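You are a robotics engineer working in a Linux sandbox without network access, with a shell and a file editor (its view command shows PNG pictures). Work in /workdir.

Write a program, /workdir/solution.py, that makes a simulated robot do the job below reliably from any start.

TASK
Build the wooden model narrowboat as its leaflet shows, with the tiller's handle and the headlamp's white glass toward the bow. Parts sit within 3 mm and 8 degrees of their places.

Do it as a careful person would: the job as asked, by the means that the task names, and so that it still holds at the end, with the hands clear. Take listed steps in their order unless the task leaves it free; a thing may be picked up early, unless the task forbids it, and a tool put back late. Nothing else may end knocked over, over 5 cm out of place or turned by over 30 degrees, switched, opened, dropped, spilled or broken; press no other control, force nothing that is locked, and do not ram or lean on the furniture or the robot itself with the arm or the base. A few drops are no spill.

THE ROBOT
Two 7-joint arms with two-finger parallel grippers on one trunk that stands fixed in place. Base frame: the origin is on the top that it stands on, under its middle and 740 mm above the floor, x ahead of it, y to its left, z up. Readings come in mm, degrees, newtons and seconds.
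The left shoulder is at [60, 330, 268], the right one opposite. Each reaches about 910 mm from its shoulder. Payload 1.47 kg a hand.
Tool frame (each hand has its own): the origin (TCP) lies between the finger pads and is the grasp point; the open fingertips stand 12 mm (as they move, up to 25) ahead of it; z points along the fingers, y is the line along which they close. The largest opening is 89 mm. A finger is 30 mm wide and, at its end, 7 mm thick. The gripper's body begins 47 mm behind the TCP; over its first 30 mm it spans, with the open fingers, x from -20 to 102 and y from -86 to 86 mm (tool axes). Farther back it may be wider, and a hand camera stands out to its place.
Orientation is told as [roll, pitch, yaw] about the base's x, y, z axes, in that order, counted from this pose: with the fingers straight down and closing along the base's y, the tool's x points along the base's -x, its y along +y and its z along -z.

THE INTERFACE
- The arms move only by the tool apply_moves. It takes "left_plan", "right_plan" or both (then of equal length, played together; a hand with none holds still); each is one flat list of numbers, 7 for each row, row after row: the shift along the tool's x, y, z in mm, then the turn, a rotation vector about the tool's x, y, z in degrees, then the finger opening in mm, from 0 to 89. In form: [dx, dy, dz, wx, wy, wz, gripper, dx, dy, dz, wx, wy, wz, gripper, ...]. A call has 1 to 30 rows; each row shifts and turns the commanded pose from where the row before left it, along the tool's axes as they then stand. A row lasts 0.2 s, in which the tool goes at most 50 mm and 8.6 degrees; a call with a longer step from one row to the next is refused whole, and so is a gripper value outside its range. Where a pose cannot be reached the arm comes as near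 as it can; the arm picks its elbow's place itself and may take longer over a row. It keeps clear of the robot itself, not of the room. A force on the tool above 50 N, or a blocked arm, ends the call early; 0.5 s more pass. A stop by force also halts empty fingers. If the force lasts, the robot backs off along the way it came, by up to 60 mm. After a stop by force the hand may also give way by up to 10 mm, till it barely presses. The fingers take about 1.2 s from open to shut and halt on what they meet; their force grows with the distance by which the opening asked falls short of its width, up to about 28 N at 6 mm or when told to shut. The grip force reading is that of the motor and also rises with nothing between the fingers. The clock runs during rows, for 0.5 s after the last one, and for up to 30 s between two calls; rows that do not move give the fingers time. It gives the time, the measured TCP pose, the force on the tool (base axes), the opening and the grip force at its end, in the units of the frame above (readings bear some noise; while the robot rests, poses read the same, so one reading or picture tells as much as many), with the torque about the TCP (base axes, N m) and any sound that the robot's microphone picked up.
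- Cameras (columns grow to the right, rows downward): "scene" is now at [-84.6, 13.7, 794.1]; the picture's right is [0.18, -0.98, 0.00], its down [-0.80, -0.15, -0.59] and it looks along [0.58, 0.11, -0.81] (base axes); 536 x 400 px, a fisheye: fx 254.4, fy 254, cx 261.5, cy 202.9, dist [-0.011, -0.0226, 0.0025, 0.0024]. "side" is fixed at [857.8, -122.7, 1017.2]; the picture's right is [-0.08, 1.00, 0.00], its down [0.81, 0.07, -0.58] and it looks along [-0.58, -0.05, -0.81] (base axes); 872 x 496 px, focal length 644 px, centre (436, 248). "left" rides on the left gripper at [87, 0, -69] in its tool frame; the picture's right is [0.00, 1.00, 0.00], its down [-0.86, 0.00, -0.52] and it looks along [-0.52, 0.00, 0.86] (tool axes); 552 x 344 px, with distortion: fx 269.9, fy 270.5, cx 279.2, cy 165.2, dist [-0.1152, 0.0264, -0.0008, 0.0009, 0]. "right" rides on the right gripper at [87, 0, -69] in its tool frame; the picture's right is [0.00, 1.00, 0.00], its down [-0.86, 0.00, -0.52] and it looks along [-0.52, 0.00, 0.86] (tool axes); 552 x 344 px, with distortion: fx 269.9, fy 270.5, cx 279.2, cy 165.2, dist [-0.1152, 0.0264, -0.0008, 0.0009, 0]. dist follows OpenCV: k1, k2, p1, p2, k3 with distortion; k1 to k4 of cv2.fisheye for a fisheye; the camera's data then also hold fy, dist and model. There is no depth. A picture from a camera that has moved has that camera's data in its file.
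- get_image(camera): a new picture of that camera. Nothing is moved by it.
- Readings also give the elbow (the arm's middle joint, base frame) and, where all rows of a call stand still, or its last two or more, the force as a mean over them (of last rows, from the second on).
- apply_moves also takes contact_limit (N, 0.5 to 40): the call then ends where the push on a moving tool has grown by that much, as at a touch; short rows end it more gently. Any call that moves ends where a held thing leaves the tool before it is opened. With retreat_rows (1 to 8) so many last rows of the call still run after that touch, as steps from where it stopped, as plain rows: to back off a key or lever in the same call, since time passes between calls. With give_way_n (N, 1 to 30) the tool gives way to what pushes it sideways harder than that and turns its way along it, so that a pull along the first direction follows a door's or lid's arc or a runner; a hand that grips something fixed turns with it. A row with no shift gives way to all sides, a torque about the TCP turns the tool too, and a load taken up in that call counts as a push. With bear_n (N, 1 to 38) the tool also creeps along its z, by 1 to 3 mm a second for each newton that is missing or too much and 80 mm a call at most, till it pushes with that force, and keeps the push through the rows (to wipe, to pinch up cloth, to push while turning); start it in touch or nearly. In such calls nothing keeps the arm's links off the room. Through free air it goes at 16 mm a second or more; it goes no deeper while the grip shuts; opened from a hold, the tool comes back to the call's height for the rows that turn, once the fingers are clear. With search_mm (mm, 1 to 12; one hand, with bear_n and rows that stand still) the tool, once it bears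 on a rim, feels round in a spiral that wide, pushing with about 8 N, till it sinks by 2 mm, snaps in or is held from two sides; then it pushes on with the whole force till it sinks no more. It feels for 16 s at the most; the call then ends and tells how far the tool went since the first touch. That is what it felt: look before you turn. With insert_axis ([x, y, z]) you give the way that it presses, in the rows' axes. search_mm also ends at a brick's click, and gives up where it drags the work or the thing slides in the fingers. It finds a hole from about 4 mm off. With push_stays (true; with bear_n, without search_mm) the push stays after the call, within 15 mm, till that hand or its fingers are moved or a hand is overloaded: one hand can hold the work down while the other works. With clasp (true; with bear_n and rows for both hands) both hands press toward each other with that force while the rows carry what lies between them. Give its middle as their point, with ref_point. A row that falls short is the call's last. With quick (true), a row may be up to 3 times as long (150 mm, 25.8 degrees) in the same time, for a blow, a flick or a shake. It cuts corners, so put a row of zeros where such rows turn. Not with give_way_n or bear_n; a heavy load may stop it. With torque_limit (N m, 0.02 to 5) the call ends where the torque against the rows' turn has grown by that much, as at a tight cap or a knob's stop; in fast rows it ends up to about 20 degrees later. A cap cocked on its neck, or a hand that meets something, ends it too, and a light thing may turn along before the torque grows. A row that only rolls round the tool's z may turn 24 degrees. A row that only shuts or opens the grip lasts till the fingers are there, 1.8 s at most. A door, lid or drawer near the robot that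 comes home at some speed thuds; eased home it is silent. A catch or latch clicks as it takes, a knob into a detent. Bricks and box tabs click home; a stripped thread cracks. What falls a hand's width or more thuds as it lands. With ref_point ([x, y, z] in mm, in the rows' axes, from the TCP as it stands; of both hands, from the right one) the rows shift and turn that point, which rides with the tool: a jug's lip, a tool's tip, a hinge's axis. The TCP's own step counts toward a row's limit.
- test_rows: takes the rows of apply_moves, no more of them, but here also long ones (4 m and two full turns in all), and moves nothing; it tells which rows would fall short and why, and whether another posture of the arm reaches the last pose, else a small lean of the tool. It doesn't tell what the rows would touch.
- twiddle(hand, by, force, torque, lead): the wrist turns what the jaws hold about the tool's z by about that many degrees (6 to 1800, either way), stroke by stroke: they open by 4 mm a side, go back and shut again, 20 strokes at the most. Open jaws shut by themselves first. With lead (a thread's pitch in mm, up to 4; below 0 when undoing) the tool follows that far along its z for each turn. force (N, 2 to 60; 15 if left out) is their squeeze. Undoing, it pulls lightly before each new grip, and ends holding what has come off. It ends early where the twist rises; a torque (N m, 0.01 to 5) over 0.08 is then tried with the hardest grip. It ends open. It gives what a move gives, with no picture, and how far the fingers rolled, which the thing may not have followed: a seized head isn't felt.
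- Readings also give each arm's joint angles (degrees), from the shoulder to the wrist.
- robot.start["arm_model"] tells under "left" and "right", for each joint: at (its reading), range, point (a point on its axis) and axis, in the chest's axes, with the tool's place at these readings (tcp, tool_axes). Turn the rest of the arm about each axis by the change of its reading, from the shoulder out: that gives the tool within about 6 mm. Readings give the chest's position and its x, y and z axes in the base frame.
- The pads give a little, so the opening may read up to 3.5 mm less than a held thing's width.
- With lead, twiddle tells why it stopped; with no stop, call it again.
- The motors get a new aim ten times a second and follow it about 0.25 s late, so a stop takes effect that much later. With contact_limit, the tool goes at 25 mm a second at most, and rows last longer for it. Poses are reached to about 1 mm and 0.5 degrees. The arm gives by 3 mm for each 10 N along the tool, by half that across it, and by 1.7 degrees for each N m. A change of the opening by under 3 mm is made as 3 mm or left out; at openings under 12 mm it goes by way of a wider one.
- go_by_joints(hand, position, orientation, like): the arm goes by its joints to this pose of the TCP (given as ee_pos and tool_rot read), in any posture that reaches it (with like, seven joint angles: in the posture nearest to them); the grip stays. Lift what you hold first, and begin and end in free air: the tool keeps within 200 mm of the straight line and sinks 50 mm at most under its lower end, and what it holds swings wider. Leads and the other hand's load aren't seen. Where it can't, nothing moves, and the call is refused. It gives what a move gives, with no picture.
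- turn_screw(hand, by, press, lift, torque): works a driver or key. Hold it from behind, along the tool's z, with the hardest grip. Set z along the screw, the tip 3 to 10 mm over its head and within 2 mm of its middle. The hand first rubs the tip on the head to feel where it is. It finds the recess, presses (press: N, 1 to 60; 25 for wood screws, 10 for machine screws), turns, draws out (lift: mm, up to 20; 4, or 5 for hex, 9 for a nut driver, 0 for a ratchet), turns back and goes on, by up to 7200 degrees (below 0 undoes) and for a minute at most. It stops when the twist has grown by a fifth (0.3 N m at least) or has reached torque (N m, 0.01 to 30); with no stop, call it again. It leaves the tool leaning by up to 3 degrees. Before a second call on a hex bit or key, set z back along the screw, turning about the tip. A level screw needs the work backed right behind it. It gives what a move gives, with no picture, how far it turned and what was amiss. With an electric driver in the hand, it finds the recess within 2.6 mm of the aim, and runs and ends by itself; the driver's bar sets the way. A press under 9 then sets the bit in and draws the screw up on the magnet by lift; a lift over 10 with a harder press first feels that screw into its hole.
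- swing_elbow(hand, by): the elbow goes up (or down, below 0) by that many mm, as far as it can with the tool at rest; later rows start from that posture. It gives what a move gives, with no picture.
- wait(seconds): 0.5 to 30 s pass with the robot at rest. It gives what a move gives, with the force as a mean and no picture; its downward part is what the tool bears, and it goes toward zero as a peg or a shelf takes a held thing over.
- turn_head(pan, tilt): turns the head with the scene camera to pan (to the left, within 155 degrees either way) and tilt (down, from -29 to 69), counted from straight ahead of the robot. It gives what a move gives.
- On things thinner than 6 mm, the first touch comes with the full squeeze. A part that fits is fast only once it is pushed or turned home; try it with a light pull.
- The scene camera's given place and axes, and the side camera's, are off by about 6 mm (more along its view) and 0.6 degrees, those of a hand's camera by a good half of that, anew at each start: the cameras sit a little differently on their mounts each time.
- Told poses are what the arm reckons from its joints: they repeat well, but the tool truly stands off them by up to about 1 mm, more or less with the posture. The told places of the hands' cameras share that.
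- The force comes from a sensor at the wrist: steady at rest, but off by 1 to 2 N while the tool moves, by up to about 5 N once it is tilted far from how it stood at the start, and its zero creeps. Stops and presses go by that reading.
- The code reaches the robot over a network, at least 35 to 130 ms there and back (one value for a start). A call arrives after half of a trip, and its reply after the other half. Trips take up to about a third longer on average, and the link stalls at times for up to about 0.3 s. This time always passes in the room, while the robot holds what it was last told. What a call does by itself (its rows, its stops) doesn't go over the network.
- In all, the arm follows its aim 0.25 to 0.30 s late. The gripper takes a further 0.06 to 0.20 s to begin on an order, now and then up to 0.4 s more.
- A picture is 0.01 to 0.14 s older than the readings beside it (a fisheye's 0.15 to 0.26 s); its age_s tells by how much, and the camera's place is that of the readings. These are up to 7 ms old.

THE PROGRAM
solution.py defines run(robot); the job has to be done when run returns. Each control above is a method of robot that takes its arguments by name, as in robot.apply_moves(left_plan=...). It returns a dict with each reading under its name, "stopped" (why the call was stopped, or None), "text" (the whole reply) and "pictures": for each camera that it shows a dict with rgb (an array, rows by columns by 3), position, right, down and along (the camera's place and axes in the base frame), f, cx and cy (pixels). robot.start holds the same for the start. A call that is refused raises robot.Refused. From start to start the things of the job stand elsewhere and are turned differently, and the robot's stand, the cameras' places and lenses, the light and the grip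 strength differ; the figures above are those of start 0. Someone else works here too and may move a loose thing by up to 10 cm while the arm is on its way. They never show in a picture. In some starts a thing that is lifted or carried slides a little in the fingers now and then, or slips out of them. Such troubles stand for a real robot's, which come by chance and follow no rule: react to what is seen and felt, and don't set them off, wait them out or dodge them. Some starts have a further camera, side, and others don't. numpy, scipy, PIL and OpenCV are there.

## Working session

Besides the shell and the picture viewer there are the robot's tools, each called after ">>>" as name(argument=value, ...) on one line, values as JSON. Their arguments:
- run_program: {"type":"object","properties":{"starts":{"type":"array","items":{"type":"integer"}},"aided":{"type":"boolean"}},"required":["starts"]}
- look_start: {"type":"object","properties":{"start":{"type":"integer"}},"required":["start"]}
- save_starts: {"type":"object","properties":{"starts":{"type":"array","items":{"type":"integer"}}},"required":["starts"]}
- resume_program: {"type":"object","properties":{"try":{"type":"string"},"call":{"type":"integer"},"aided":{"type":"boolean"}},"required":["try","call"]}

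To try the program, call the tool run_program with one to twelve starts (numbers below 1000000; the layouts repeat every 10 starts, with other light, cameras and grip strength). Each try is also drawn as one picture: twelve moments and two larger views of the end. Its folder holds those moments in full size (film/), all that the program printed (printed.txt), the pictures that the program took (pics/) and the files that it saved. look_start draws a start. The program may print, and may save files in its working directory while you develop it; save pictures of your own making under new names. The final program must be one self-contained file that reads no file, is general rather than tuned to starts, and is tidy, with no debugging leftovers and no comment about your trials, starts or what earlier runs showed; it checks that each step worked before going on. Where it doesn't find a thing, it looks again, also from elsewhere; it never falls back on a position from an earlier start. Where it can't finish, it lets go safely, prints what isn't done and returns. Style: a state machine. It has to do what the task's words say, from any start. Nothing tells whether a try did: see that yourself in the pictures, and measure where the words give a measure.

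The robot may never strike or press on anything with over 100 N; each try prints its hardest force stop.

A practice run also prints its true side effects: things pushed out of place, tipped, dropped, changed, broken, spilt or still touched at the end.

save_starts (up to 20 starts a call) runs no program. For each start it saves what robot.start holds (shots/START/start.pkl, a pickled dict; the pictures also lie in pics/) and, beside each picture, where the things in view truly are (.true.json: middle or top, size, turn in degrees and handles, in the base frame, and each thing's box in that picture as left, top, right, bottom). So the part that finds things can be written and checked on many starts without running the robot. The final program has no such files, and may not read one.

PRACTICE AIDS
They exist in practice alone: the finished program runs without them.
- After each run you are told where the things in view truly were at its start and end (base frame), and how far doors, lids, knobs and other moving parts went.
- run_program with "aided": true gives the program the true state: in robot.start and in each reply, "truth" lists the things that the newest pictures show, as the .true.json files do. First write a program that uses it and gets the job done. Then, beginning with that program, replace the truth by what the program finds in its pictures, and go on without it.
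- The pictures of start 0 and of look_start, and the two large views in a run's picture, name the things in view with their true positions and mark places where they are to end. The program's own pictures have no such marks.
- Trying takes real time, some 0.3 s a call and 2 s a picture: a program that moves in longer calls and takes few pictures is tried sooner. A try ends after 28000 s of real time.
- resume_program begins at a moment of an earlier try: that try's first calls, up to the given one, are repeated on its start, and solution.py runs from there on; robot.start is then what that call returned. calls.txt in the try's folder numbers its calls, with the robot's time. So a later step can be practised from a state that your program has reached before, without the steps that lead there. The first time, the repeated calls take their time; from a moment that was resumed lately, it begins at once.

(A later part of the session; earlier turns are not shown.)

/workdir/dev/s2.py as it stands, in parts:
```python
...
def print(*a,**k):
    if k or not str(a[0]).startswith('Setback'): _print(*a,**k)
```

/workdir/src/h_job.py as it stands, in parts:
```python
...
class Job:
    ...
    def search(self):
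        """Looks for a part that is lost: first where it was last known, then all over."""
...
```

View /workdir/v/a.png

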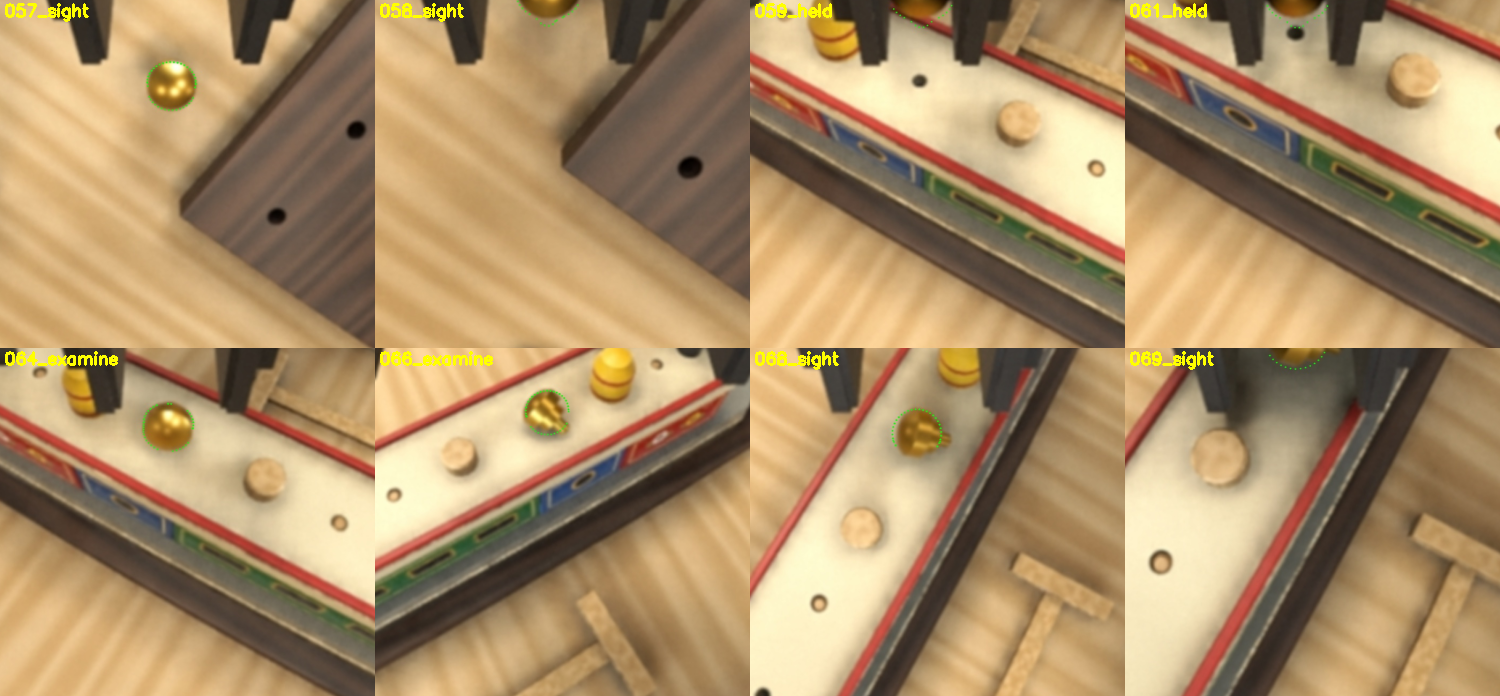

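```bash
cd /workdir && cat src/c_vision2.py; grep -n "inspect" runs/042_start268/log.txt | cut -c1-140
```

```text
# ---------------------------------------------------------------- finding things

FIELD = np.array([(-80, -700), (680, 700)])  # corners of the area in which things are sought
CERTAIN = 0.66  # a merit that needs no second look
PLAIN = 0.78  # a merit that overrules what was believed to lie in the same place
LEAFLET_MARGIN = Solid(*(box((x - 1, x + 1), (-210, 210), (z, z + 1), GREY).low for x, z in ((-1, 0), (10, 24))), GREY)
COLOURS = (RED, GREEN, BLUE, ORANGE, YELLOW, BRASS)
# For each paint of the large things, the paints that cannot be mistaken for it.
STANDING_OUT = {RED: (CREAM, GREEN, BLUE), GREEN: (CREAM, RED, BLUE), BLUE: (CREAM, RED, GREEN), PINE: (),
                CREAM: (*COLOURS, BLACK), BLACK: (*COLOURS, CREAM), GREY: COLOURS, WALNUT: COLOURS, WHITE: ()}


class Thing:
    """One thing of a kind, where it is believed to be."""

    def __init__(self, kind, pose, merit=0.0):
        if kind is RING and pose[2, 2] < 0:
            pose = nudge(pose, np.r_[0, 0, 0, 180 * pose[:3, 0]], kind.shape.centre)
        if kind.folds == ROUND:
            up = pose[2, :3]
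            pose = pose @ turn(Z * np.degrees(np.arctan2(up[1], up[0])))
        self.kind, self.pose, self.merit = kind, pose, merit
        self.solids = moved(kind.shape.solids, pose)
        self.centre = carry(pose, kind.shape.centre)
        self.bounds = box(*zip(kind.shape.corners.min(0), kind.shape.corners.max(0)), GREY).moved(pose)

    def share_inside(self, other):
        """How much of its surface, pegs aside, lies well within another thing."""
        skin = self.kind.shape.skin[self.kind.shape.skin[:, 2] > 0]
        return (other.kind.shape.clearance(carry(inverse(other.pose) @ self.pose, skin)) < -1).mean()

    def overlaps(self, other):
        return (max(self.share_inside(other), other.share_inside(self)) > 0.15
                or np.linalg.norm(self.centre - other.centre) < 9)


def off_rest(kind, pose):
    """The turn that sets a part square on the side that it comes nearest to resting on."""
    ups = np.array([carry(spin, rest[2, :3]) for rest in kind.rests for spin in kind.turns]) @ pose[:3, :3].T
    return rotvec_of(swing(ups[ups[:, 2].argmax()], Z))


def rested(kind, pose):
    """The pose, set square on the side that it nearly rests on and on the table that it nearly touches."""
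    if np.linalg.norm(off_rest(kind, pose)) < 7:
        pose = nudge(pose, np.r_[0, 0, 0, off_rest(kind, pose)], kind.shape.centre)
    grounded = kind.grounded(pose)
    return grounded if pose[2, 3] - grounded[2, 3] < 2.5 else pose


def solids_of(things):
    """The solids of the things that can hide a part; none is sought behind the leaflet."""
    return [solid for thing in things if thing.kind is not LEAFLET for solid in thing.solids]


def cover(view, outlines):
    """The pixels within the convex outlines of some sets of points, and just round them."""
    mask, seen = np.zeros(view.size[::-1], np.uint8), inverse(view.pose)
    for points in outlines:
        local = carry(seen, points)
        if (local[:, 2] > 20).sum() > 2:
            pixels = np.clip(view.pixels(local[local[:, 2] > 20]), -2000, 2000)
            cv2.fillConvexPoly(mask, cv2.convexHull(np.rint(pixels).astype(np.int32)), 1)
    return cv2.dilate(mask, np.ones((5, 5))) > 0


class Remainder:
    """What a view shows besides the fingers and the things that are known."""

    def __init__(self, view, known):
        self.view, self.evidence = view, view.evidence.astype("f4")
        self.solids = solids_of(known)
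        large = [solid for thing in known if not thing.kind.small for solid in thing.solids]
        large += [LEAFLET_MARGIN.moved(thing.pose) for thing in known if thing.kind is LEAFLET]
        expected = cast(large, view.pose[:3, 3], view.rays(view.grid))[1].reshape(view.grid.shape[:2])
        small = [carry(thing.pose, thing.kind.shape.edge) for thing in known if thing.kind.small]
        covers = [(cover(view, small), ())]
        for paint, others in STANDING_OUT.items():
            mask = cv2.resize((expected == paint).astype(np.uint8), view.size, interpolation=cv2.INTER_NEAREST)
            covers.append((cv2.dilate(mask, np.ones((6, 6))) > 0, others))
        self.ground = self.evidence[TABLE] > 0
        for covered, others in covers:
            for paint in set(range(TABLE)) - set(others):
                np.minimum(self.evidence[paint], -0.2, out=self.evidence[paint], where=covered)
            self.ground |= covered
        self.hidden = cover(view, [solid.corners for solid in [*view.fingers, *TRUNK]])
        self.hidden[[0, -1]] = self.hidden[:, [0, -1]] = True
        self.evidence[:, self.hidden] = 0

    def painted(self, kind):
        speck = np.ones((2, 2) if kind.small else (5, 5))
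        gap = np.ones([2 * int(900 / max(self.view.pose[2, 3], 130)) + 1] * 2)
        mask = (self.evidence[list(kind.keys)].max(0) > 0.6).astype(np.uint8)
        return cv2.morphologyEx(cv2.morphologyEx(mask, cv2.MORPH_OPEN, speck), cv2.MORPH_CLOSE, gap)

    def patches(self, kind):
        """For each patch that could be a thing of that kind: how likely it is one, its pixel, and its place."""
        view, shape = self.view, kind.shape
        count, labels, stats, middles = cv2.connectedComponentsWithStats(self.painted(kind))
        if count == 1:
            return
        eye, rays = view.pose[:3, 3], view.rays(middles[1:])
        behind = eye[2] + np.minimum(cast(self.solids, eye, rays)[0], 1e4) * np.minimum(rays[:, 2], -0.1)
        spots = view.on_level(middles[1:], np.maximum(behind, 0)[:, None] + 12)
        scale = np.linalg.norm(spots - eye, axis=1) / view.focal[0]
        share = stats[1:, 4] * scale ** 2 / (shape.skin_area * np.isin(shape.skin_paint, kind.keys).sum() / 3)
        within = ((spots[:, :2] > FIELD[0]) & (spots[:, :2] < FIELD[1])).all(1)
        short = stats[1:, 2:4].max(1) * scale < 4 * shape.radius
        for k in np.flatnonzero(within & short & (share > 0.12) & (share < 5)):
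            patch = (labels == k + 1).astype(np.uint8)
            around = cv2.dilate(patch, np.ones((15, 15))) > cv2.dilate(patch, np.ones((7, 7)))
            ground = (self.ground[around & ~self.hidden].sum() + 1) / ((around & ~self.hidden).sum() + 2)
            yield min(share[k], 1 / share[k]) * (ground ** 3 if kind.small else 1), middles[k + 1], spots[k]

    def read(self, points, paint):
        """The evidence for a paint at some points, and whether the view shows them."""
        local = carry(inverse(self.view.pose), points)
        x, y = np.moveaxis(np.clip(self.view.pixels(local) + 0.5, 0, self.view.size - 1).astype(int), -1, 0)
        shown = ~self.hidden[y, x] & (local[..., 2] > 20)
        return self.evidence[paint, y, x] * shown, shown

    def denies(self, kind, spot):
        """Whether the view shows that place plainly, and none of the kind's paints there."""
        points = spot + np.mgrid[-8:9:4, -8:9:4, 0:1].reshape(3, -1).T
        return self.read(points, TABLE)[0].min() > -0.9 and all(
            shown.all() and evidence.max() < 0.3 for evidence, shown in (self.read(points, key) for key in kind.keys))

    def score(self, shape, rotations, places, step):
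        """How well the paints of every so many points of a shape match in each of many poses."""
        view, seen = self.view, inverse(self.view.pose)
        rotations = (seen[:3, :3] @ rotations).transpose(0, 2, 1)
        points = shape.skin[::step] @ rotations + carry(seen, places)[:, None]
        facing = -(shape.skin_normal[::step] @ (rotations @ unit(points.mean(1))[:, :, None]))[..., 0]
        spots = np.clip(view.pixels(points.astype("f4")) + 0.5, 0, view.size - 1).astype(int)
        return (np.maximum(facing, 0) * self.evidence[shape.skin_paint[::step], spots[..., 1], spots[..., 0]]).sum(1)


def rough_poses(kind, remainders, starts, tumbled):
    """The best poses near some starting ones, sought by sliding and turning them: on their level, or any way."""
    shape, random = kind.shape, np.random.default_rng(0)
    headings = np.arange(0, 360 / (2 if kind.folds == 2 else 1), 30)
    turned = [(k, nudge(start, np.r_[0, 0, 0, Z * heading], shape.centre)) for k, start in enumerate(starts)
              for heading in (headings[:1] if kind.folds == ROUND and abs(start[2, 2]) > 0.99 else headings)]
    origins, poses = map(np.array, zip(*turned))
    rotations, centres = poses[:, :3, :3], poses[:, :3, :3] @ shape.centre + poses[:, :3, 3]
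    brood, step = 16 if kind.small and not tumbled else 32, len(shape.skin) // 110 + 1
    stride = min(shape.radius, 80) / 3 if tumbled else shape.radius / 3
    spread = np.array([stride, stride, 0.6 * stride * tumbled, 14 * tumbled, 14 * tumbled, 14])
    for size in np.geomspace(1, 0.08, 12 if tumbled else 7):
        steps = random.normal(0, size, (len(centres), brood, 6)) * spread
        steps *= random.uniform(0.3 - 0.3 * tumbled, 1.3, steps.shape) * (np.arange(brood) > 0)[:, None]
        spins = Rotation.from_rotvec(steps[..., 3:].reshape(-1, 3), degrees=True).as_matrix().reshape(-1, brood, 3, 3)
        tried, middles = spins @ rotations[:, None], centres[:, None] + steps[..., :3]
        middles[..., 2] = np.maximum(middles[..., 2], (tried[..., 2, :] @ (shape.centre - shape.corners).T).max(-1))
        places = (middles - tried @ shape.centre).reshape(-1, 3)
        scores = sum(part.score(shape, tried.reshape(-1, 3, 3), places, step if size > 0.3 else 1)
                     for part in remainders).reshape(-1, brood)
        rows = np.argsort(-scores.max(1))
        leaders = np.sort(np.unique(origins[rows], return_index=True)[1])
        rows = np.r_[rows[leaders], np.delete(rows, leaders)][:max(16, int(0.75 * len(rows)))]
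        best = rows, scores[rows].argmax(1)
        origins, rotations, centres, scores = origins[rows], tried[best], middles[best], scores[best]
    kept = []
    for origin, rotation, centre, score in zip(origins, rotations, centres, scores):
        pose = frame(centre - rotation @ shape.centre, rotation)
        if score > max(0, 0.65 * scores[0]) and all(
                (origin != k and not tumbled) or difference(kind, pose, other)[1] > 24 for k, other in kept):
            kept.append((origin, pose))
    return [pose for _, pose in kept[:len(starts) + (4 if kind.small else 1)]]


def difference(kind, a, b):
    """Distance and angle between two poses of a kind, as far as they can be told apart."""
    apart = gap_between(a, b, kind.shape.centre)[0]
    if kind.folds == ROUND:
        angle = angle_between(a[:3, 2], b[:3, 2])
        return apart, min(angle, 180 - angle) if kind is RING else angle
    return apart, min(gap_between(a @ spin, b)[1] for spin in kind.turns)


def holes_amiss(shape, pose, views, screens):
    """The share of a shape's telling spots in plain view that lack their hole or have one too many."""
    cross, wrong = np.array([X, Y, -X, -Y]), []
    for view, (point, normal, hole) in itertools.product(views, shape.spots):
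        points = carry(pose, point + np.vstack([0 * X, 1.8 * cross, 7.5 * cross]))
        if unit(view.pose[:3, 3] - points[0]) @ pose[:3, :3] @ normal > 0.4 and view.shows(points, screens).all():
            light = view.sample(view.colours, view.pixels(carry(inverse(view.pose), points))[None])[0].max(1)
            wrong.append((light[:5].min() < 0.7 * np.median(light[5:])) != hole)
    return np.mean(wrong or [0])


def merit_of(shape, pose, views, screens):
    """From 0 to 1, how well the pictures bear a pose out: by its edges, paints and holes, and what lies round it."""
    edges, spill, paints = [], [], []
    for view in views:
        index, pixels, normals, sides = outline(view, shape, pose, screens, 2.5)
        if len(index) < 6:
            continue
        shift, clear = find_edges(view, pixels, normals, sides, 2)
        telling = (sides[0] != sides[1]) & (sides != PINE).all(0)
        edges += list(((clear > 0.1) * np.exp(-0.5 * (shift / 0.9) ** 2))[telling])
        outside = pixels + np.where(sides[0] < 0, -4, 4)[:, None] * normals
        spill += list(view.paint_at(outside, sides.max(0))[telling & (sides.min(0) < 0)] > 0.5)
        skin = carry(pose, shape.skin)
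        facing = (unit(view.pose[:3, 3] - skin) * (shape.skin_normal @ pose[:3, :3].T)).sum(1) > 0.3
        bare = facing & (shape.skin_paint != PINE) & view.shows(skin, screens, 2)
        paints += list(view.paint_at(view.pixels(carry(inverse(view.pose), skin[bare])), shape.skin_paint[bare]))
    if min(len(edges), len(spill), len(paints)) < 10:
        return 0.0
    return (np.mean(edges) * (1 - 0.7 * np.mean(spill)) * np.clip(0.5 + 0.6 * np.mean(paints), 0, 1)
            * (1 - 0.5 * holes_amiss(shape, pose, views, screens)))


def seeing(views, kind, pose, most=3):
    """The views that show most of a thing, nearest first."""
    points = carry(pose, kind.shape.skin[::len(kind.shape.skin) // 24])
    shares = [view.shows(points).mean() for view in views]
    ranks = [np.linalg.norm(view.pose[:3, 3] - points.mean(0)) / (share + 0.01) for view, share in zip(views, shares)]
    return [views[k] for k in np.argsort(ranks) if shares[k] > (0.4 if kind.small else 0.2)][:most]


def sharpen(kind, pose, views, screens, tumbled=False):
    """The thing near a rough pose, fitted to its edges."""
    lift, tilt = (5, 8) if tumbled else (1.5, 6) if kind.small else (0.25, 0.4)
    belief = stiffness((8, 8, lift), (tilt, tilt, 12 if kind.small else 5))
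    pose = refine(kind.shape, pose, views, belief, screens, (8, 5, 3, 2, 1.5)).pose
    pose = min([pose] + [pose @ flip for flip in kind.flips],
               key=lambda pose: holes_amiss(kind.shape, pose, views, screens))
    sunken = carry(pose, kind.shape.corners)[:, 2].min() < -6
    return Thing(kind, pose, 0.0 if sunken else merit_of(kind.shape, pose, views, screens))


def sightings(kind, remainders):
    """Each patch of a kind's paints once, the likeliest first: how likely, its view, its pixel and its place."""
    patches = [(fit * 0.3 ** sum(kind.small and other.denies(kind, spot) for other in remainders if other is not part),
                part.view, pixel, spot) for part in remainders for fit, pixel, spot in part.patches(kind)]
    kept = []
    for fit, view, pixel, spot in sorted(patches, key=lambda patch: -patch[0]):
        if fit > 0.08 and all(np.linalg.norm(spot - other) > kind.shape.radius + 6 for *_, other in kept):
            kept.append((fit, view, pixel, spot))
    return kept


def explain(kind, view, pixel, remainders, screens, tumbled):
    """The thing of that kind that best explains the patch at a pixel, or None."""
    eye, ray = view.pose[:3, 3], view.rays(pixel)[0]
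    rests = kind.rests + ([frame(Z * kind.perch)] if kind.perch else [])
    depth, _, normal = cast(screens, eye, ray[None])
    level = (eye + depth[0] * ray)[2] if normal[0, 2] > 0.9 else 0
    if tumbled:
        downs = [down for down in itertools.product((-1, 0, 1), repeat=3) if 0 < np.abs(down).sum() < 3
                 and (kind.folds == 1 or down[1] >= 0) and (kind.folds != ROUND or down[0] == 0)]
        rests = [kind.lying(down, level) for down in downs]
    elif level:
        rests += [raised(rest, level) for rest in [*kind.rests, np.eye(4)]]
    centres = [carry(rest, kind.shape.centre) for rest in rests]
    starts = [frame(view.on_level(pixel, centre[2])[0] - centre) @ rest for rest, centre in zip(rests, centres)]
    views = [part.view for part in remainders]
    near = views if tumbled else [view] + seeing(views, kind, starts[0])

    def best(poses):
        return max((sharpen(kind, pose, seeing(views, kind, pose) or [view], screens, tumbled) for pose in poses),
                   key=lambda thing: thing.merit, default=None)

    thing = best(rough_poses(kind, [part for part in remainders if part.view in near], starts, tumbled)[:10])
    other = thing and best(thing.pose @ spin for spin in kind.lookalikes)
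    return other if other and other.merit > thing.merit else thing


def discover(kinds, views, known, near=None, tumbled=False):
    """The things of some kinds that the views show besides those known; each patch goes to the kind it fits best.

    They are sought lying on one of their sides or, if `tumbled`, leaning any way.
    """
    remainders, screens, offers = [Remainder(view, known) for view in views], solids_of(known), []
    for kind in kinds:
        places = [place for place in sightings(kind, remainders)
                  if near is None or np.linalg.norm((place[3] - near)[:2]) < 20 + kind.shape.radius + 30 * tumbled]
        for _, view, pixel, _ in places[:4]:
            thing = explain(kind, view, pixel, remainders, screens, tumbled)
            if thing and thing.merit > 0.3:
                offers.append(thing)
                if thing.merit > CERTAIN and not kind.small:
                    break
    found = []
    for thing in sorted(offers, key=lambda offer: -offer.merit):
        wanted = sum(other.kind is thing.kind for other in found) < thing.kind.count
        standing = [other for other in known if thing.merit < PLAIN or other.kind in FIXTURES]
        if wanted and not any(thing.overlaps(other) for other in found + standing):
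            found.append(thing)
    return found


def identify(kinds, views, known, spot):
    """The thing of one of some kinds that close views show at a place, however it lies; or None."""
    found = discover(kinds, views, known, spot)[:1]
    merit = max([thing.merit for thing in found] + [0.4])
    if merit < 0.85 and (len(kinds) <= 2 or (found and merit < CERTAIN)):
        leaning = discover(kinds if len(kinds) <= 2 else [found[0].kind], views, known, spot, tumbled=True)
        found = [thing for thing in leaning if thing.merit > merit + 0.05] + found
    return next((thing for thing in found if thing.merit > 0.4), None)


def find_fixture(kind, views, known, cell=6):
    """A large thing that stands level, found by matching its top against maps of the whole field; or None."""
    shape, remainders = kind.sought, [Remainder(view, known) for view in views]
    grid = np.moveaxis(np.mgrid[FIELD[0, 0]:FIELD[1, 0]:cell, FIELD[0, 1]:FIELD[1, 1]:cell, 0:1], 0, -1)[:, :, 0]
    upward = shape.skin_normal[:, 2] > 0.3
    layers = np.c_[shape.skin_paint, np.rint(shape.skin[:, 2] / 8) * 8].astype(int)
    rim, headings, (rows, columns) = int(shape.radius / cell) + 12, np.arange(0, 360, 4), grid.shape[:2]
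    scores = np.zeros((len(headings), rows, columns), "f4")
    for paint, height in np.unique(layers[upward], axis=0):
        points = shape.skin[upward & (layers == (paint, height)).all(1)]
        evidence, shown = np.sum([part.read(grid + Z * height, paint) for part in remainders], axis=0)
        chart = np.pad(evidence / (shown + 0.3), rim).astype("f4")
        for score, heading in zip(scores, headings):
            for i, j in np.rint(carry(turn(Z * heading), points)[:, :2] / cell).astype(int) + rim:
                score += chart[i:i + rows, j:j + columns]
    things = []
    for _ in range(3):
        k, row, column = np.unravel_index(scores.argmax(), scores.shape)
        pose = flat(*grid[row, column, :2], headings[k])
        things.append(sharpen(kind, pose, seeing(views, kind, pose) or views, solids_of(known)))
        alike = (headings - headings[k] + 20) % 360 <= 40
        scores[alike, max(row - 4, 0):row + 5, max(column - 4, 0):column + 5] = -np.inf
    best = max(things, key=lambda thing: thing.merit)
    return best if best.merit > 0.3 else None
10:  128 c107 inspect [402.29 -149.66 12.00] headlamp 3 vent@[404.90 -150.80 13.60]t42m0.71
11:  162 c120 inspect [487.32 -173.02 12.00] headlamp 3 water can@[488.60 -176.40 11.20]t89m0.59
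12:  183 c130 inspect [257.20 -281.63 27.99] bow board 3 bow board@[258.00 -286.80 32.20]t2m0.75
13:  219 c142 inspect [186.92 -227.04 12.00] life ring 3 life ring@[184.50 -229.80 5.00]t2m0.70
14:  294 c165 inspect [82.82 -240.71 12.00] headlamp 3 headlamp@[86.80 -232.20 18.40]t1m0.68
15:  378 c175 inspect [162.13 -282.13 12.00] vent 3 vent@[160.60 -282.30 11.40]t3m0.92
16:  427 c187 inspect [227.36 -31.06 12.00] tiller 3 tiller@[226.50 -44.40 7.00]t90m0.74
17:  475 c208 inspect [548.12 -298.87 12.00] chimney 3 chimney@[546.50 -305.00 8.40]t88m0.53
295:  986 c551 inspect [268.47 220.59 97.13] vent 3 vent@[270.00 224.60 92.70]t58m0.77
```

```bash
cd /workdir && cat dev/hook.py; cat dev/env3.py; sed -n '/^class Kind/,/^HULL/p' src/b_kit.py | head -90; grep -n -A12 "^VENT" src/b_kit.py
```

```text
import pickle,time,traceback,os,types
_T0=time.time(); _N=[0,0]; _J=[None]; _SEEN=set()
def _f(x):
    if isinstance(x,np.ndarray) and x.shape==(4,4): return f"<{' '.join(f'{v:.2f}' for v in x[:3,3])} | {' '.join(f'{v:.2f}' for v in rotvec_of(x))}>"
    if isinstance(x,np.ndarray): return '['+' '.join(f'{v:.2f}' for v in x.ravel())+']'
    if isinstance(x,(float,np.floating)): return f'{x:.2f}'
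    if isinstance(x,(list,tuple)): return '('+' '.join(map(_f,x))+')'
    if isinstance(x,Thing): return f'{x.kind.name}@{_f(x.centre.round(1))}t{angle_between(x.pose[:3,2],Z):.0f}m{x.merit:.2f}'
    if isinstance(x,Kind): return x.name
    return str(x)
def LOG(*a):
    with open('log.txt','a') as f: print(f'{time.time()-_T0:5.0f} c{_N[0]}',*map(_f,a),file=f)
def SHOW(tag,v,items,screens=()):
    s=3; im=cv2.resize(np.clip(v.colours,0,255).astype('u1')[:,:,::-1],None,fx=s,fy=s,interpolation=cv2.INTER_CUBIC)
    for k,(sh,T) in enumerate(items):
        scr=list(screens)+[q for s2,T2 in items[:k] for q in moved(s2.solids,T2)]
        for u in outline(v,sh,T,scr,2)[1]: cv2.circle(im,tuple((((u+.5)*s-.5)*8).astype(int)),7,((0,255,0),(255,0,255),(255,255,0))[k%3],-1,cv2.LINE_AA,3)
    _N[1]+=1; cv2.imwrite(f'o{_N[1]:03d}_{tag}.jpg',im[::-1,::-1]); LOG('  shown',f'o{_N[1]:03d}')
def _truth(T,j):
    for t in T:
        if j.kind.name in t['name'] and j.held is None and _J[1].name=='SEARCH' and str(t['centre']) not in _SEEN:
            _SEEN.add(str(t['centre'])); LOG('  true-lost',t['name'],np.array(t['centre']),'hull',carry(inverse(j.bench.hull.pose),t['centre']),'tilt',t['tilt'],'yaw',t['yaw'])
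        if j.kind.name in t['name'] and j.held is not None:
            P=j.arm.pose@j.held; d=np.array(t['centre'])-carry(P,j.kind.shape.centre)
            if np.linalg.norm(d)<60: LOG('  true-held',d,'tool',d@j.arm.pose[:3,:3],'tilt',t['tilt'],angle_between(P[:3,2],Z),'yaw',t['yaw'],yaw_of(P))
class _Spy:
    def __init__(s,r): s.r=r; s.start=r.start; s.Refused=r.Refused
    def __getattr__(s,n):
        f=getattr(s.r,n)
        def g(**k):
            _N[0]+=1
            try: r=BEFORE(s.r,n,k) or f(**k)
            except s.Refused as e: LOG('  REFUSED',n,str(e)[:300],k.get('hand'),np.array(k.get('like',0)),*[a.joints for a in _J[0].bench.arms]); raise
            r=AFTER(s.r,n,k,r)
            if n=='get_image' and r.get('truth') and _J[0] and _J[0].step is not None: _truth(r['truth'],_J[0])
            if r.get('stopped'): LOG('  stopped',n,r['stopped'])
            if 'search_mm' in k or 'bear_n' in k or 'heard' in r['text'] or 'sound' in r['text'].lower(): LOG('  text',' / '.join(l for l in r['text'].splitlines() if not l.startswith(('left_','right_','chest','head','time')))[:600])
            return r
        return g
_KINDS={k.name:k for k in PARTS+FIXTURES}
class _P(pickle.Pickler):
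    def persistent_id(s,o):
        if isinstance(o,_Spy): return ('robot',)
        if isinstance(o,Kind): return ('kind',o.name)
        if isinstance(o,State): return ('state',o.name)
        if isinstance(o,type) and o.__module__==Kind.__module__: return ('class',o.__name__)
def _load(path,robot):
    class U(pickle.Unpickler):
        def persistent_load(s,p): return robot if p[0]=='robot' else _KINDS[p[1]] if p[0]=='kind' else State[p[1]] if p[0]=='state' else globals()[p[1]]
    return U(open(path,'rb')).load()
RESUME=None
def _mark(job,state):
    LOG('==',state.name, job.kind.name if job.step is not None else '', 't=%.0f'%job.bench.active.readings['time'])
    if state.name in ('CHOOSE','ALIGN','INSERT'):
        v=job.views; job.views=[]; r=job.bench.active.readings; r.pop('pictures',None)
        _P(open(f'ck{_N[0]}.pkl','wb')).dump((job,state,_N[0])); job.views=v
_step0=Job.advance
def _step(self,state):
    _J[0]=self; _J[1:]=[state]; _mark(self,state)
    if STOP(self,state): return State.DONE
    try: return _step0(self,state)
    except Exception: LOG(traceback.format_exc()); print(traceback.format_exc()[-700:]); return State.DONE
Job.advance=_step
def STOP(job,state): return False
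def AFTER(robot,n,k,r): return r
def BEFORE(robot,n,k): return None
def run(robot):
    robot=_Spy(robot)
    if RESUME:
        job,state,_N[0]=_load(RESUME,robot); job.run(state)
    else: Job(robot).run()
exec(open('/workdir/dev/env.py').read())
import json,types,re
from PIL import Image
class Rb:
    Refused=Exception
def ck(run,n=None):
    d=glob.glob(f'/workdir/runs/{run}*')[0]
    if n is None: n=min(int(re.findall(r'ck(\d+)',f)[0]) for f in glob.glob(d+'/ck*.pkl'))
    K={k.name:k for k in PARTS+FIXTURES}
    class U(pickle.Unpickler):
        def persistent_load(s,p): return Rb() if p[0]=='robot' else K[p[1]] if p[0]=='kind' else State[p[1]] if p[0]=='state' else globals()[p[1]]
    return U(open(f'{d}/ck{n}.pkl','rb')).load()[0]
def LOG(*a): pass
SHOW=LOG
def picnames(run):
    return sorted((f[:-4] for f in glob.glob(f'/workdir/runs/{run}*/pics/*.png') if re.search(r'_(left|right).png',f) and '/000_' not in f and os.path.exists(f[:-4]+'.json')),key=lambda n:int(os.path.basename(n).split("_")[0]))
def load(name,job,opening=89):
    p=json.load(open(name+'.json')); p['rgb']=np.array(Image.open(name+'.png').convert('RGB'))
    arm=job.bench.arms[name.endswith('right')]
    return View(p,job.bench.cameras[arm],opening)
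def truth(layout):
    T=[]
    for f in glob.glob(f'/workdir/shots/{layout}/pics/*.true.json')+glob.glob(f'/workdir/shots/{10+layout}/pics/*.true.json'):
        for t in json.load(open(f))['things']:
            t.pop('box',None)
            if t not in T: T.append(t)
    return T
def before(run,c,n):
    d=glob.glob(f'/workdir/runs/{run}*')[0]; c-=sum(1 for l in open(d+'/log.txt') if 'REFUSED' in l and int(l.split()[1][1:])<=c)
    k=sum(1 for l in open(d+'/calls.txt') if 'get_image' in l and int(l.split()[0])<=c)
    return picnames(run)[max(k-n,0):k]
def ckat(run,c):
    d=glob.glob(f'/workdir/runs/{run}*')[0]; ns=sorted(int(re.findall(r'ck(\d+)',f)[0]) for f in glob.glob(d+'/ck*.pkl'))
    return ck(run,max([n for n in ns if n<=c] or ns[:1]))
def show(V,things,pad=45,scale=4):
    ims=[]
    for v in V:
        im=draw(v,[(t.kind.shape,t.pose) for t in things],scale,False)[::-1,::-1]; c=v.pixels(carry(inverse(v.pose),things[0].centre)); a=np.clip(c-pad,0,v.size-2*pad).astype(int)*scale
        ims.append(im[a[1]:a[1]+2*pad*scale,a[0]:a[0]+2*pad*scale][::-1,::-1])
    return np.hstack(ims)
class Kind:
    """A kind of thing: its shape, the paints that give it away, and how it can lie and be held."""
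    name: str
    shape: Shape
    keys: tuple
    downs: tuple = ()  # directions in its own frame that may point at the table, besides -z
    folds: int = 1  # in how many turns about its z it is the same
    pinches: tuple = ()
    perch: float = 0.0  # the height of its origin when it sits on its holder
    count: int = 1
    tippy: bool = False  # whether it would topple if it were stood upright on the table
    lookalikes: tuple = ()  # turns about its z after which it looks much the same, but is not
    flips: tuple = ()  # turns after which only its holes tell that it is not the same
    topples: tuple = ()
    sought: Shape = None  # what is matched in a rough search, if not its shape

    def __post_init__(self):
        self.sought = self.sought or self.shape
        self.rests = [self.lying(down) for down in (-Z, *self.downs)]
        self.stands = self.rests[self.tippy:]
        self.turns = [turn(Z * 360 * k / self.folds) for k in range(self.folds)]
        self.small = self.shape.radius < 38

    def grounded(self, pose, level=0.0):
        return frame(Z * (level - carry(pose, self.shape.corners)[:, 2].min())) @ pose

    def lying(self, down, level=0.0):
        return self.grounded(swing(down, -Z), level)


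def leaning(*angles):
    return tuple(carry(turn(X * angle), -Z) for angle in angles)


def cabin(name, length, paint, peg):
    top = CABIN_HEIGHT
    pinches = (Pinch(Y, 56, (-16, 0, 4), (16, 0, top)), Pinch(Z, top, (-24, -28, top / 2), (24, 28, top / 2), 9))
    if length < 75:
        pinches += (Pinch(X, length, (0, -16, 4), (0, 16, top), 4),)
    spots = [(X * end * (length / 2 - 11) + Z * height, normal, not height)
             for end in (-1, 1) for height, normal in ((0, -Z), (top, Z))]
    return Kind(name, Shape(cabin_solids(length, paint, peg), 2.5, spots=spots), (paint,),
                (X, Y, unit((0, 0.28, 1)) if peg else Z), 2, pinches,
                lookalikes=QUARTERS[1:2] * (length < 60), flips=(frame(Z * top) @ turn(X * 180),))


def roof_topples():
    """A roof on its back is turned over by one end; one that stands or leans on an edge is laid down by the other."""
    for side in (-1, 1):
        by_end = Pinch(Y, 58, (side * 104 - 16, 0, 0), (side * 104 + 16, 0, ROOF_THICKNESS))
        by_edge = tuple(Pinch(Z, 11, (x - 16, side * 26.5 - 2, 5.5), (x + 16, side * 26.5 + 2, 5.5), abs(x) / 25)
                        for x in (0, -100, 100))
        yield Topple(carry(turn(Y * side * 45), -Z), -Z, (by_end,))
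        yield Topple(*leaning(-side * 65), -Z, by_edge)


def tiller_topples():
    """A tiller whose handle points up is taken by its ends and rolled onto its side."""
    by_ends = Pinch(Z, 58.3, (-3, -3, 20.15), (3, 3, 20.15))
    return (Topple(carry(turn(Z * side * 55), -X), -side * Y, (by_ends,)) for side in (-1, 1))


ROUND = 24
QUARTERS = [turn(Z * angle) for angle in (0, 90, 180, 270)]
HULL = Kind("hull", Shape(plinth_solids() + hull_solids(), 4, 2400), (GREY,))
216:VENT = Kind("vent", Shape(vent_solids()), (BRASS,), leaning(60, 90, 180), ROUND,
217-            (Pinch(Y, 20, (0, 0, 5), (0, 0, 11)),), count=2, topples=(Topple(*leaning(105, 90)),))
218-RING = Kind("life ring", Shape(ring_solids()), (ORANGE,), leaning(25, 50, 90), ROUND,
219-            (Pinch(Y, 33, (0, 0, 0), (0, 0, 9)),))
220-TILLER = Kind("tiller", Shape(tiller_solids()), (RED,), (Y, -Y, -X), 1,
221-              (Pinch(X, 12, (0, -6, 0), (0, 6, 25)), Pinch(Y, 12, (-6, 0, 20), (6, 0, 49))), tippy=True,
222-              lookalikes=QUARTERS[1:], topples=tuple(tiller_topples()))
223-LAMP = Kind("headlamp", Shape(lamp_solids()), (BRASS,), tuple(unit(np.array([X, -X, Y, -Y]) - 0.18 * Z)), 1,
224-            (Pinch(Y, 15.8, (-4.2, 0, 17), (7, 0, 21)), Pinch(X, 16.7, (0, -2.5, 16.5), (0, 2.5, 21.5), 3)),
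225-            lookalikes=QUARTERS[1:])
226-BOW_BOARD = Kind("bow board", Shape(bow_board_solids()), (BLUE,), (X,), 2,
227-                 (Pinch(Y, 51.4, (-4, 0, 0), (4, 0, 10)), Pinch(X, 8, (0, -12, 0), (0, 12, 30), 4)), BOARD_HEIGHT,
228-                 tippy=True)
```

```bash
cd /workdir && for d in runs/03[3-9]* runs/042*; do awk -v d=$(basename $d) '/== CHOOSE/{exit} /inspect/{print d, $2, $NF, $(NF-3), $(NF-2)}' $d/log.txt; done > /tmp/ins.txt; python - <<'EOF'
import re,collections,glob,os
D=collections.defaultdict(list)
for d in sorted(glob.glob('/workdir/runs/03[3-9]*')+glob.glob('/workdir/runs/042*')):
    if not os.path.exists(d+'/log.txt'): continue
    for l in open(d+'/log.txt'):
        if '== CHOOSE' in l: break
        m=re.search(r'c(\d+) inspect \[.*?\] .*? (\d) (.*)@\[(.*)\]t(\d+)m([\d.]+)',l)
        if m: D[m[3]].append((int(m[5]),float(m[6]),os.path.basename(d),int(m[1]),m[4]))
for k,v in D.items():
    print(k,len(v),sorted(collections.Counter(t//5*5 for t,*_ in v).items()), 'merit pct', [round(x,2) for x in __import__('numpy').percentile([m for _,m,*_ in v],[0,10,50])])
for t in sorted(D['vent'])[::-1][:8]: print(t)
for t in sorted(D['vent'],key=lambda t:t[1])[:8]: print(t)
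EOF
sed -n '/^def vent_solids/,/^def ring/p' src/b_kit.py; cat src/c_vision.py | sed -n '/^class View/,$p'
```

```text
vent 94 [(0, 82), (5, 5), (10, 3), (40, 1), (165, 1), (175, 2)] merit pct [np.float64(0.57), np.float64(0.81), np.float64(0.89)]
life ring 48 [(0, 43), (15, 1), (45, 4)] merit pct [np.float64(0.5), np.float64(0.65), np.float64(0.76)]
water can 47 [(85, 5), (90, 42)] merit pct [np.float64(0.58), np.float64(0.61), np.float64(0.7)]
headlamp 48 [(0, 47), (5, 1)] merit pct [np.float64(0.5), np.float64(0.69), np.float64(0.78)]
bow board 48 [(0, 48)] merit pct [np.float64(0.6), np.float64(0.68), np.float64(0.76)]
tiller 47 [(85, 10), (90, 37)] merit pct [np.float64(0.58), np.float64(0.63), np.float64(0.76)]
chimney 48 [(85, 36), (90, 12)] merit pct [np.float64(0.51), np.float64(0.6), np.float64(0.71)]
red cabin 3 [(0, 3)] merit pct [np.float64(0.65), np.float64(0.69), np.float64(0.85)]
roof 2 [(0, 2)] merit pct [np.float64(0.69), np.float64(0.7), np.float64(0.72)]
blue cabin 2 [(0, 2)] merit pct [np.float64(0.65), np.float64(0.68), np.float64(0.78)]
green cabin 1 [(0, 1)] merit pct [np.float64(0.9), np.float64(0.9), np.float64(0.9)]
(179, 0.82, '033_start228', 121, '405.90 -153.10 20.20')
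(179, 0.64, '039_start255', 154, '496.40 -286.50 18.70')
(168, 0.57, '038_start244', 160, '388.40 -142.60 19.30')
(42, 0.71, '042_start268', 107, '404.90 -150.80 13.60')
(13, 0.84, '037_start232', 131, '159.00 -467.10 12.70')
(12, 0.62, '038_start244', 140, '135.80 -8.10 11.60')
(10, 0.72, '042_start265', 154, '496.50 -286.40 11.60')
(9, 0.79, '038_start242', 145, '159.50 -467.30 12.70')
(168, 0.57, '038_start244', 160, '388.40 -142.60 19.30')
(12, 0.62, '038_start244', 140, '135.80 -8.10 11.60')
(179, 0.64, '039_start255', 154, '496.40 -286.50 18.70')
(42, 0.71, '042_start268', 107, '404.90 -150.80 13.60')
(10, 0.72, '042_start265', 154, '496.50 -286.40 11.60')
(2, 0.76, '033_start229', 112, '321.30 -267.10 12.20')
(0, 0.76, '039_start256', 120, '477.20 -458.70 12.00')
(1, 0.79, '033_start224', 137, '388.20 -143.80 13.10')
def vent_solids():
    return dowel(-7.5, 0, paint=BRASS) + lathe(
        [(7, 0), (7, 5), (10, 5), (10, 11), (7.7, 13.4), (4.2, 15)], BRASS)


def ring_solids():
class View:
    """One picture, with what stood in front of the camera as it was taken."""

    def __init__(self, picture, camera, opening):
        self.camera, self.told = camera, told_pose(picture)
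        self.tool = self.told @ inverse(camera.place)
        self.fingers = moved(finger_solids(round(opening)), self.tool)
        self.focal = np.array([picture["f"], picture["fy"]], "f4")
        self.middle, self.dist = np.array([picture["cx"], picture["cy"]], "f4"), np.array(picture["dist"], "f4")
        self.colours = cv2.GaussianBlur(picture["rgb"].astype("f4"), (0, 0), 0.6)
        self.size = np.array(self.colours.shape[1::-1])
        self.grid = np.mgrid[0:self.size[0]:2, 0:self.size[1]:2].T + 0.5  # the middles of blocks of four pixels
        self.evidence = paint_evidence(self._tints())

    @property
    def pose(self):
        return self.told @ self.camera.offset

    def _tints(self):
        """Each pixel's brightness, redness and blueness, counted from the table's."""
        tints = np.log(self.colours + 12) @ np.array([[0.5, 1, 0], [0.4, -1, -1], [0.1, 0, 1]], "f4")
        pixels = self.grid[::3, ::3].reshape(-1, 2).astype(int)
        x, y, _ = self.on_level(pixels, 0).T
        ground = tints[pixels[:, 1], pixels[:, 0]][(x > 0) & (x < 390) & (abs(y) < 480)]
        known = self.camera.table_tints
        table = np.median(known, axis=0) if known else TYPICAL_TABLE
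        for spread in [(0.45, 0.05, 0.06)] if known else [(0.7, 0.15, 0.15), (0.5, 0.1, 0.1), (0.5, 0.07, 0.07)]:
            bare = (abs(ground - table) < spread).all(1)
            if bare.sum() > 300:
                table = np.median(ground[bare], axis=0)
        if bare.sum() > 300 and self.pose[2, 3] > 300:
            known.append(table)
        return tints - table

    def pixels(self, points):
        """Where points, given in the camera's frame, show in the picture."""
        depth = np.maximum(points[..., 2], 1)
        x, y = points[..., 0] / depth, points[..., 1] / depth
        k1, k2, p1, p2, k3 = self.dist
        r = np.minimum(x * x + y * y, 4)
        gain = 1 + r * (k1 + r * (k2 + r * k3))
        return np.stack([x * gain + 2 * p1 * x * y + p2 * (r + 2 * x * x),
                         y * gain + p1 * (r + 2 * y * y) + 2 * p2 * x * y], -1) * self.focal + self.middle

    def rays(self, pixels):
        """The directions of pixels in the base frame."""
        plain = (np.reshape(pixels, (-1, 1, 2)).astype(float) - self.middle) / self.focal
        plain = cv2.undistortPointsIter(plain, np.eye(3), self.dist, None, None, (cv2.TERM_CRITERIA_COUNT, 12, 0))
        return unit(np.c_[plain[:, 0], np.ones(len(plain))]) @ self.pose[:3, :3].T

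    def on_level(self, pixels, height):
        eye, rays = self.pose[:3, 3], self.rays(pixels)
        return eye + rays * ((height - eye[2]) / np.minimum(rays[:, 2:], -1e-6))

    def inside(self, pixels, margin=0):
        return ((pixels >= margin) & (pixels <= self.size - 1 - margin)).all(-1)

    def shows(self, points, screens=(), margin=5):
        """Which of some points are in the picture and not hidden."""
        eye = self.pose[:3, 3]
        local = carry(inverse(self.pose), points)
        depth = cast([*self.fingers, *screens], eye, unit(points - eye))[0]
        return self.inside(self.pixels(local), margin) & (local[:, 2] > 20) & (
            depth > np.linalg.norm(local, axis=1) - 2)

    def sample(self, image, pixels):
        pixels = pixels.astype("f4")
        return cv2.remap(image, pixels[..., 0], pixels[..., 1], cv2.INTER_CUBIC, borderMode=cv2.BORDER_REPLICATE)

    def paint_at(self, pixels, paints):
        """From -1 to 1, how much pixels look like those paints."""
        spots = np.clip(np.rint(pixels), 0, self.size - 1).astype(int)
        return self.evidence[paints, spots[..., 1], spots[..., 0]].astype(float)


def outline(view, shape, pose, screens, margin):
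    """The shape's edge points that the view should show: index, pixel, normal there, paints on both sides."""
    seen = inverse(view.pose) @ pose
    eye = inverse(seen)[:3, 3]
    a, b = (((eye - shape.edge) * face).sum(1) > 0 for face in (shape.face_a, shape.face_b))
    points = carry(seen, shape.edge)
    pixels = view.pixels(points)
    sharp = (shape.face_a * shape.face_b).sum(1) < 0.8
    index = np.flatnonzero(((a != b) | (a & b & sharp)) & view.inside(pixels, margin + 2) & (points[:, 2] > 20))
    if not len(index):
        return index, np.zeros((0, 2)), np.zeros((0, 2)), np.zeros((2, 0), int)
    pixels, distance = pixels[index], np.linalg.norm(points[index], axis=1)
    along = view.pixels(points[index] + 0.1 * shape.tangent[index] @ seen[:3, :3].T) - pixels
    normals = unit(along[:, ::-1] * [1, -1])

    def beside(steps):
        return view.rays(np.vstack([pixels + step * normals for step in steps]))

    depth, paint, facing = (np.array(np.split(part, 2)) for part in
                            cast(shape.solids, eye, beside((-0.3, 0.3)) @ pose[:3, :3]))
    hidden = cast([*view.fingers, *screens], view.pose[:3, 3], beside((-margin, 0, margin)))[0].reshape(3, -1)
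    good = (abs(depth.min(0) - distance - 0.75) < 2.25) & (hidden[1] > distance - 1.5)
    good &= hidden.min(0) > distance - 3 - 2 * margin * distance / view.focal[0]
    good &= (paint[0] != paint[1]) | ((facing[0] * facing[1]).sum(1) < 0.5)
    return index[good], pixels[good], normals[good], paint[:, good]


def find_edges(view, pixels, normals, paints, reach):
    """How far along each normal the likeliest edge lies, and how clear it is."""
    steps = np.arange(-reach - 1, reach + 1.01, 0.5)
    spots = pixels[:, None] + steps[:, None] * normals[:, None]
    colours = view.sample(view.colours, spots)
    slope = np.linalg.norm(colours[:, 2:] - colours[:, :-2], axis=2)
    before, here, after = slope[:, :-2], slope[:, 1:-1], slope[:, 2:]
    steps, spots = steps[2:-2], spots[:, 2:-2]
    merit = np.where((here > before) & (here >= after), np.sqrt(here), 0) * np.exp(-0.5 * (steps / reach) ** 2)
    for side, paint in zip((-2, 2), paints):
        likeness = view.paint_at(spots + side * normals[:, None], paint[:, None])
        merit *= np.where(paint[:, None] < 0, 1, 1.6 + likeness)
    best = np.arange(len(merit)), merit.argmax(1)
    bend = np.minimum(before[best] - 2 * here[best] + after[best], -1e-6)
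    shift = steps[best[1]] + np.clip(0.25 * (before[best] - after[best]) / bend, -0.5, 0.5)
    return shift, np.where(merit[best] > 0, np.clip((here[best] - 3) / 9, 0, 1), 0)


def stiffness(shifts, turns, axes=np.eye(3)):
    """How firmly a pose is believed, from its spreads along and about some axes."""
    both = np.kron(np.eye(2), axes)
    return both @ np.diag(np.r_[np.broadcast_to(shifts, 3), np.broadcast_to(turns, 3)] ** -2.0) @ both.T


def depth_belief(view, point, spread):
    """The belief that a point keeps its distance from a camera, which one picture tells poorly."""
    sight = unit(point - view.pose[:3, 3])
    return block_diag(np.outer(sight, sight) / spread ** 2, np.zeros((3, 3)))


def edge_equations(view, shape, pose, screens, reach):
    """How the found edges' misses change with the thing's pose and with the camera's, the misses, their weights."""
    index, pixels, normals, paints = outline(view, shape, pose, screens, max(reach, 2.5))
    if len(index) < 6:
        return np.zeros((0, 12)), np.zeros(0), np.zeros(0)
    shift, clear = find_edges(view, pixels, normals, paints, reach)
    points = carry(pose, shape.edge[index])
    local = carry(inverse(view.pose), points)
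    pull = np.array([((view.pixels(local + 0.01 * axis) - pixels) * normals).sum(1) for axis in np.eye(3)]).T / 0.01
    outer = pull @ view.pose[:3, :3].T
    rates = np.c_[outer, np.radians(np.cross(points - carry(pose, shape.centre), outer)),
                  -pull, -np.radians(np.cross(local, pull))]
    return rates, shift, clear * np.where((paints[0] == paints[1]), 0.4, 1)


@dataclasses.dataclass
class Fit:
    pose: np.ndarray
    support: float  # the share of the outline that lies on edges
    points: int


def refine(shape, pose, views, belief, screens=(), reaches=(4, 2.5, 1.5, 1.5), calibrate=False, start=None):
    """Fits a shape's outline to the pictures, held to `pose` by the 6x6 `belief`.

    With `calibrate`, the views' camera is fitted on its mount as well.
    """
    camera, believed = views[0].camera, pose
    pose = pose if start is None else start
    free = 12 if calibrate else 6
    prior = block_diag(belief, stiffness(4, 0.7))[:free, :free]
    for reach in reaches:
        parts = [edge_equations(view, shape, pose, screens, reach) for view in views]
        rates, misses, clear = (np.concatenate(column) for column in zip(*parts))
        share = np.concatenate([np.full(len(part[1]), min(1, 60 / (part[2].sum() + 1))) for part in parts])
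        drift = np.r_[carry(pose, shape.centre) - carry(believed, shape.centre), rotvec_of(pose @ inverse(believed)),
                      camera.offset[:3, 3], rotvec_of(camera.offset)][:free]
        rates, step, scale = rates[:, :free], np.zeros(free), reach / 4
        for softness in (3, 2, 1.3, 1, 1, 1):
            weights = share * clear / (scale ** 2 + ((misses - rates @ step) / softness) ** 2)
            firmness = rates.T @ (rates * weights[:, None]) + prior
            step = np.linalg.solve(firmness, rates.T @ (weights * misses) - prior @ drift)
        pose = nudge(pose, step[:6], shape.centre)
        if calibrate:
            camera.offset = camera.offset @ frame(step[6:9]) @ turn(step[9:])
    on_edge = (clear > 0.1) & (abs(misses - rates @ step) < 0.8)
    return Fit(pose, on_edge.sum() / max(len(misses), 1), len(misses))
```

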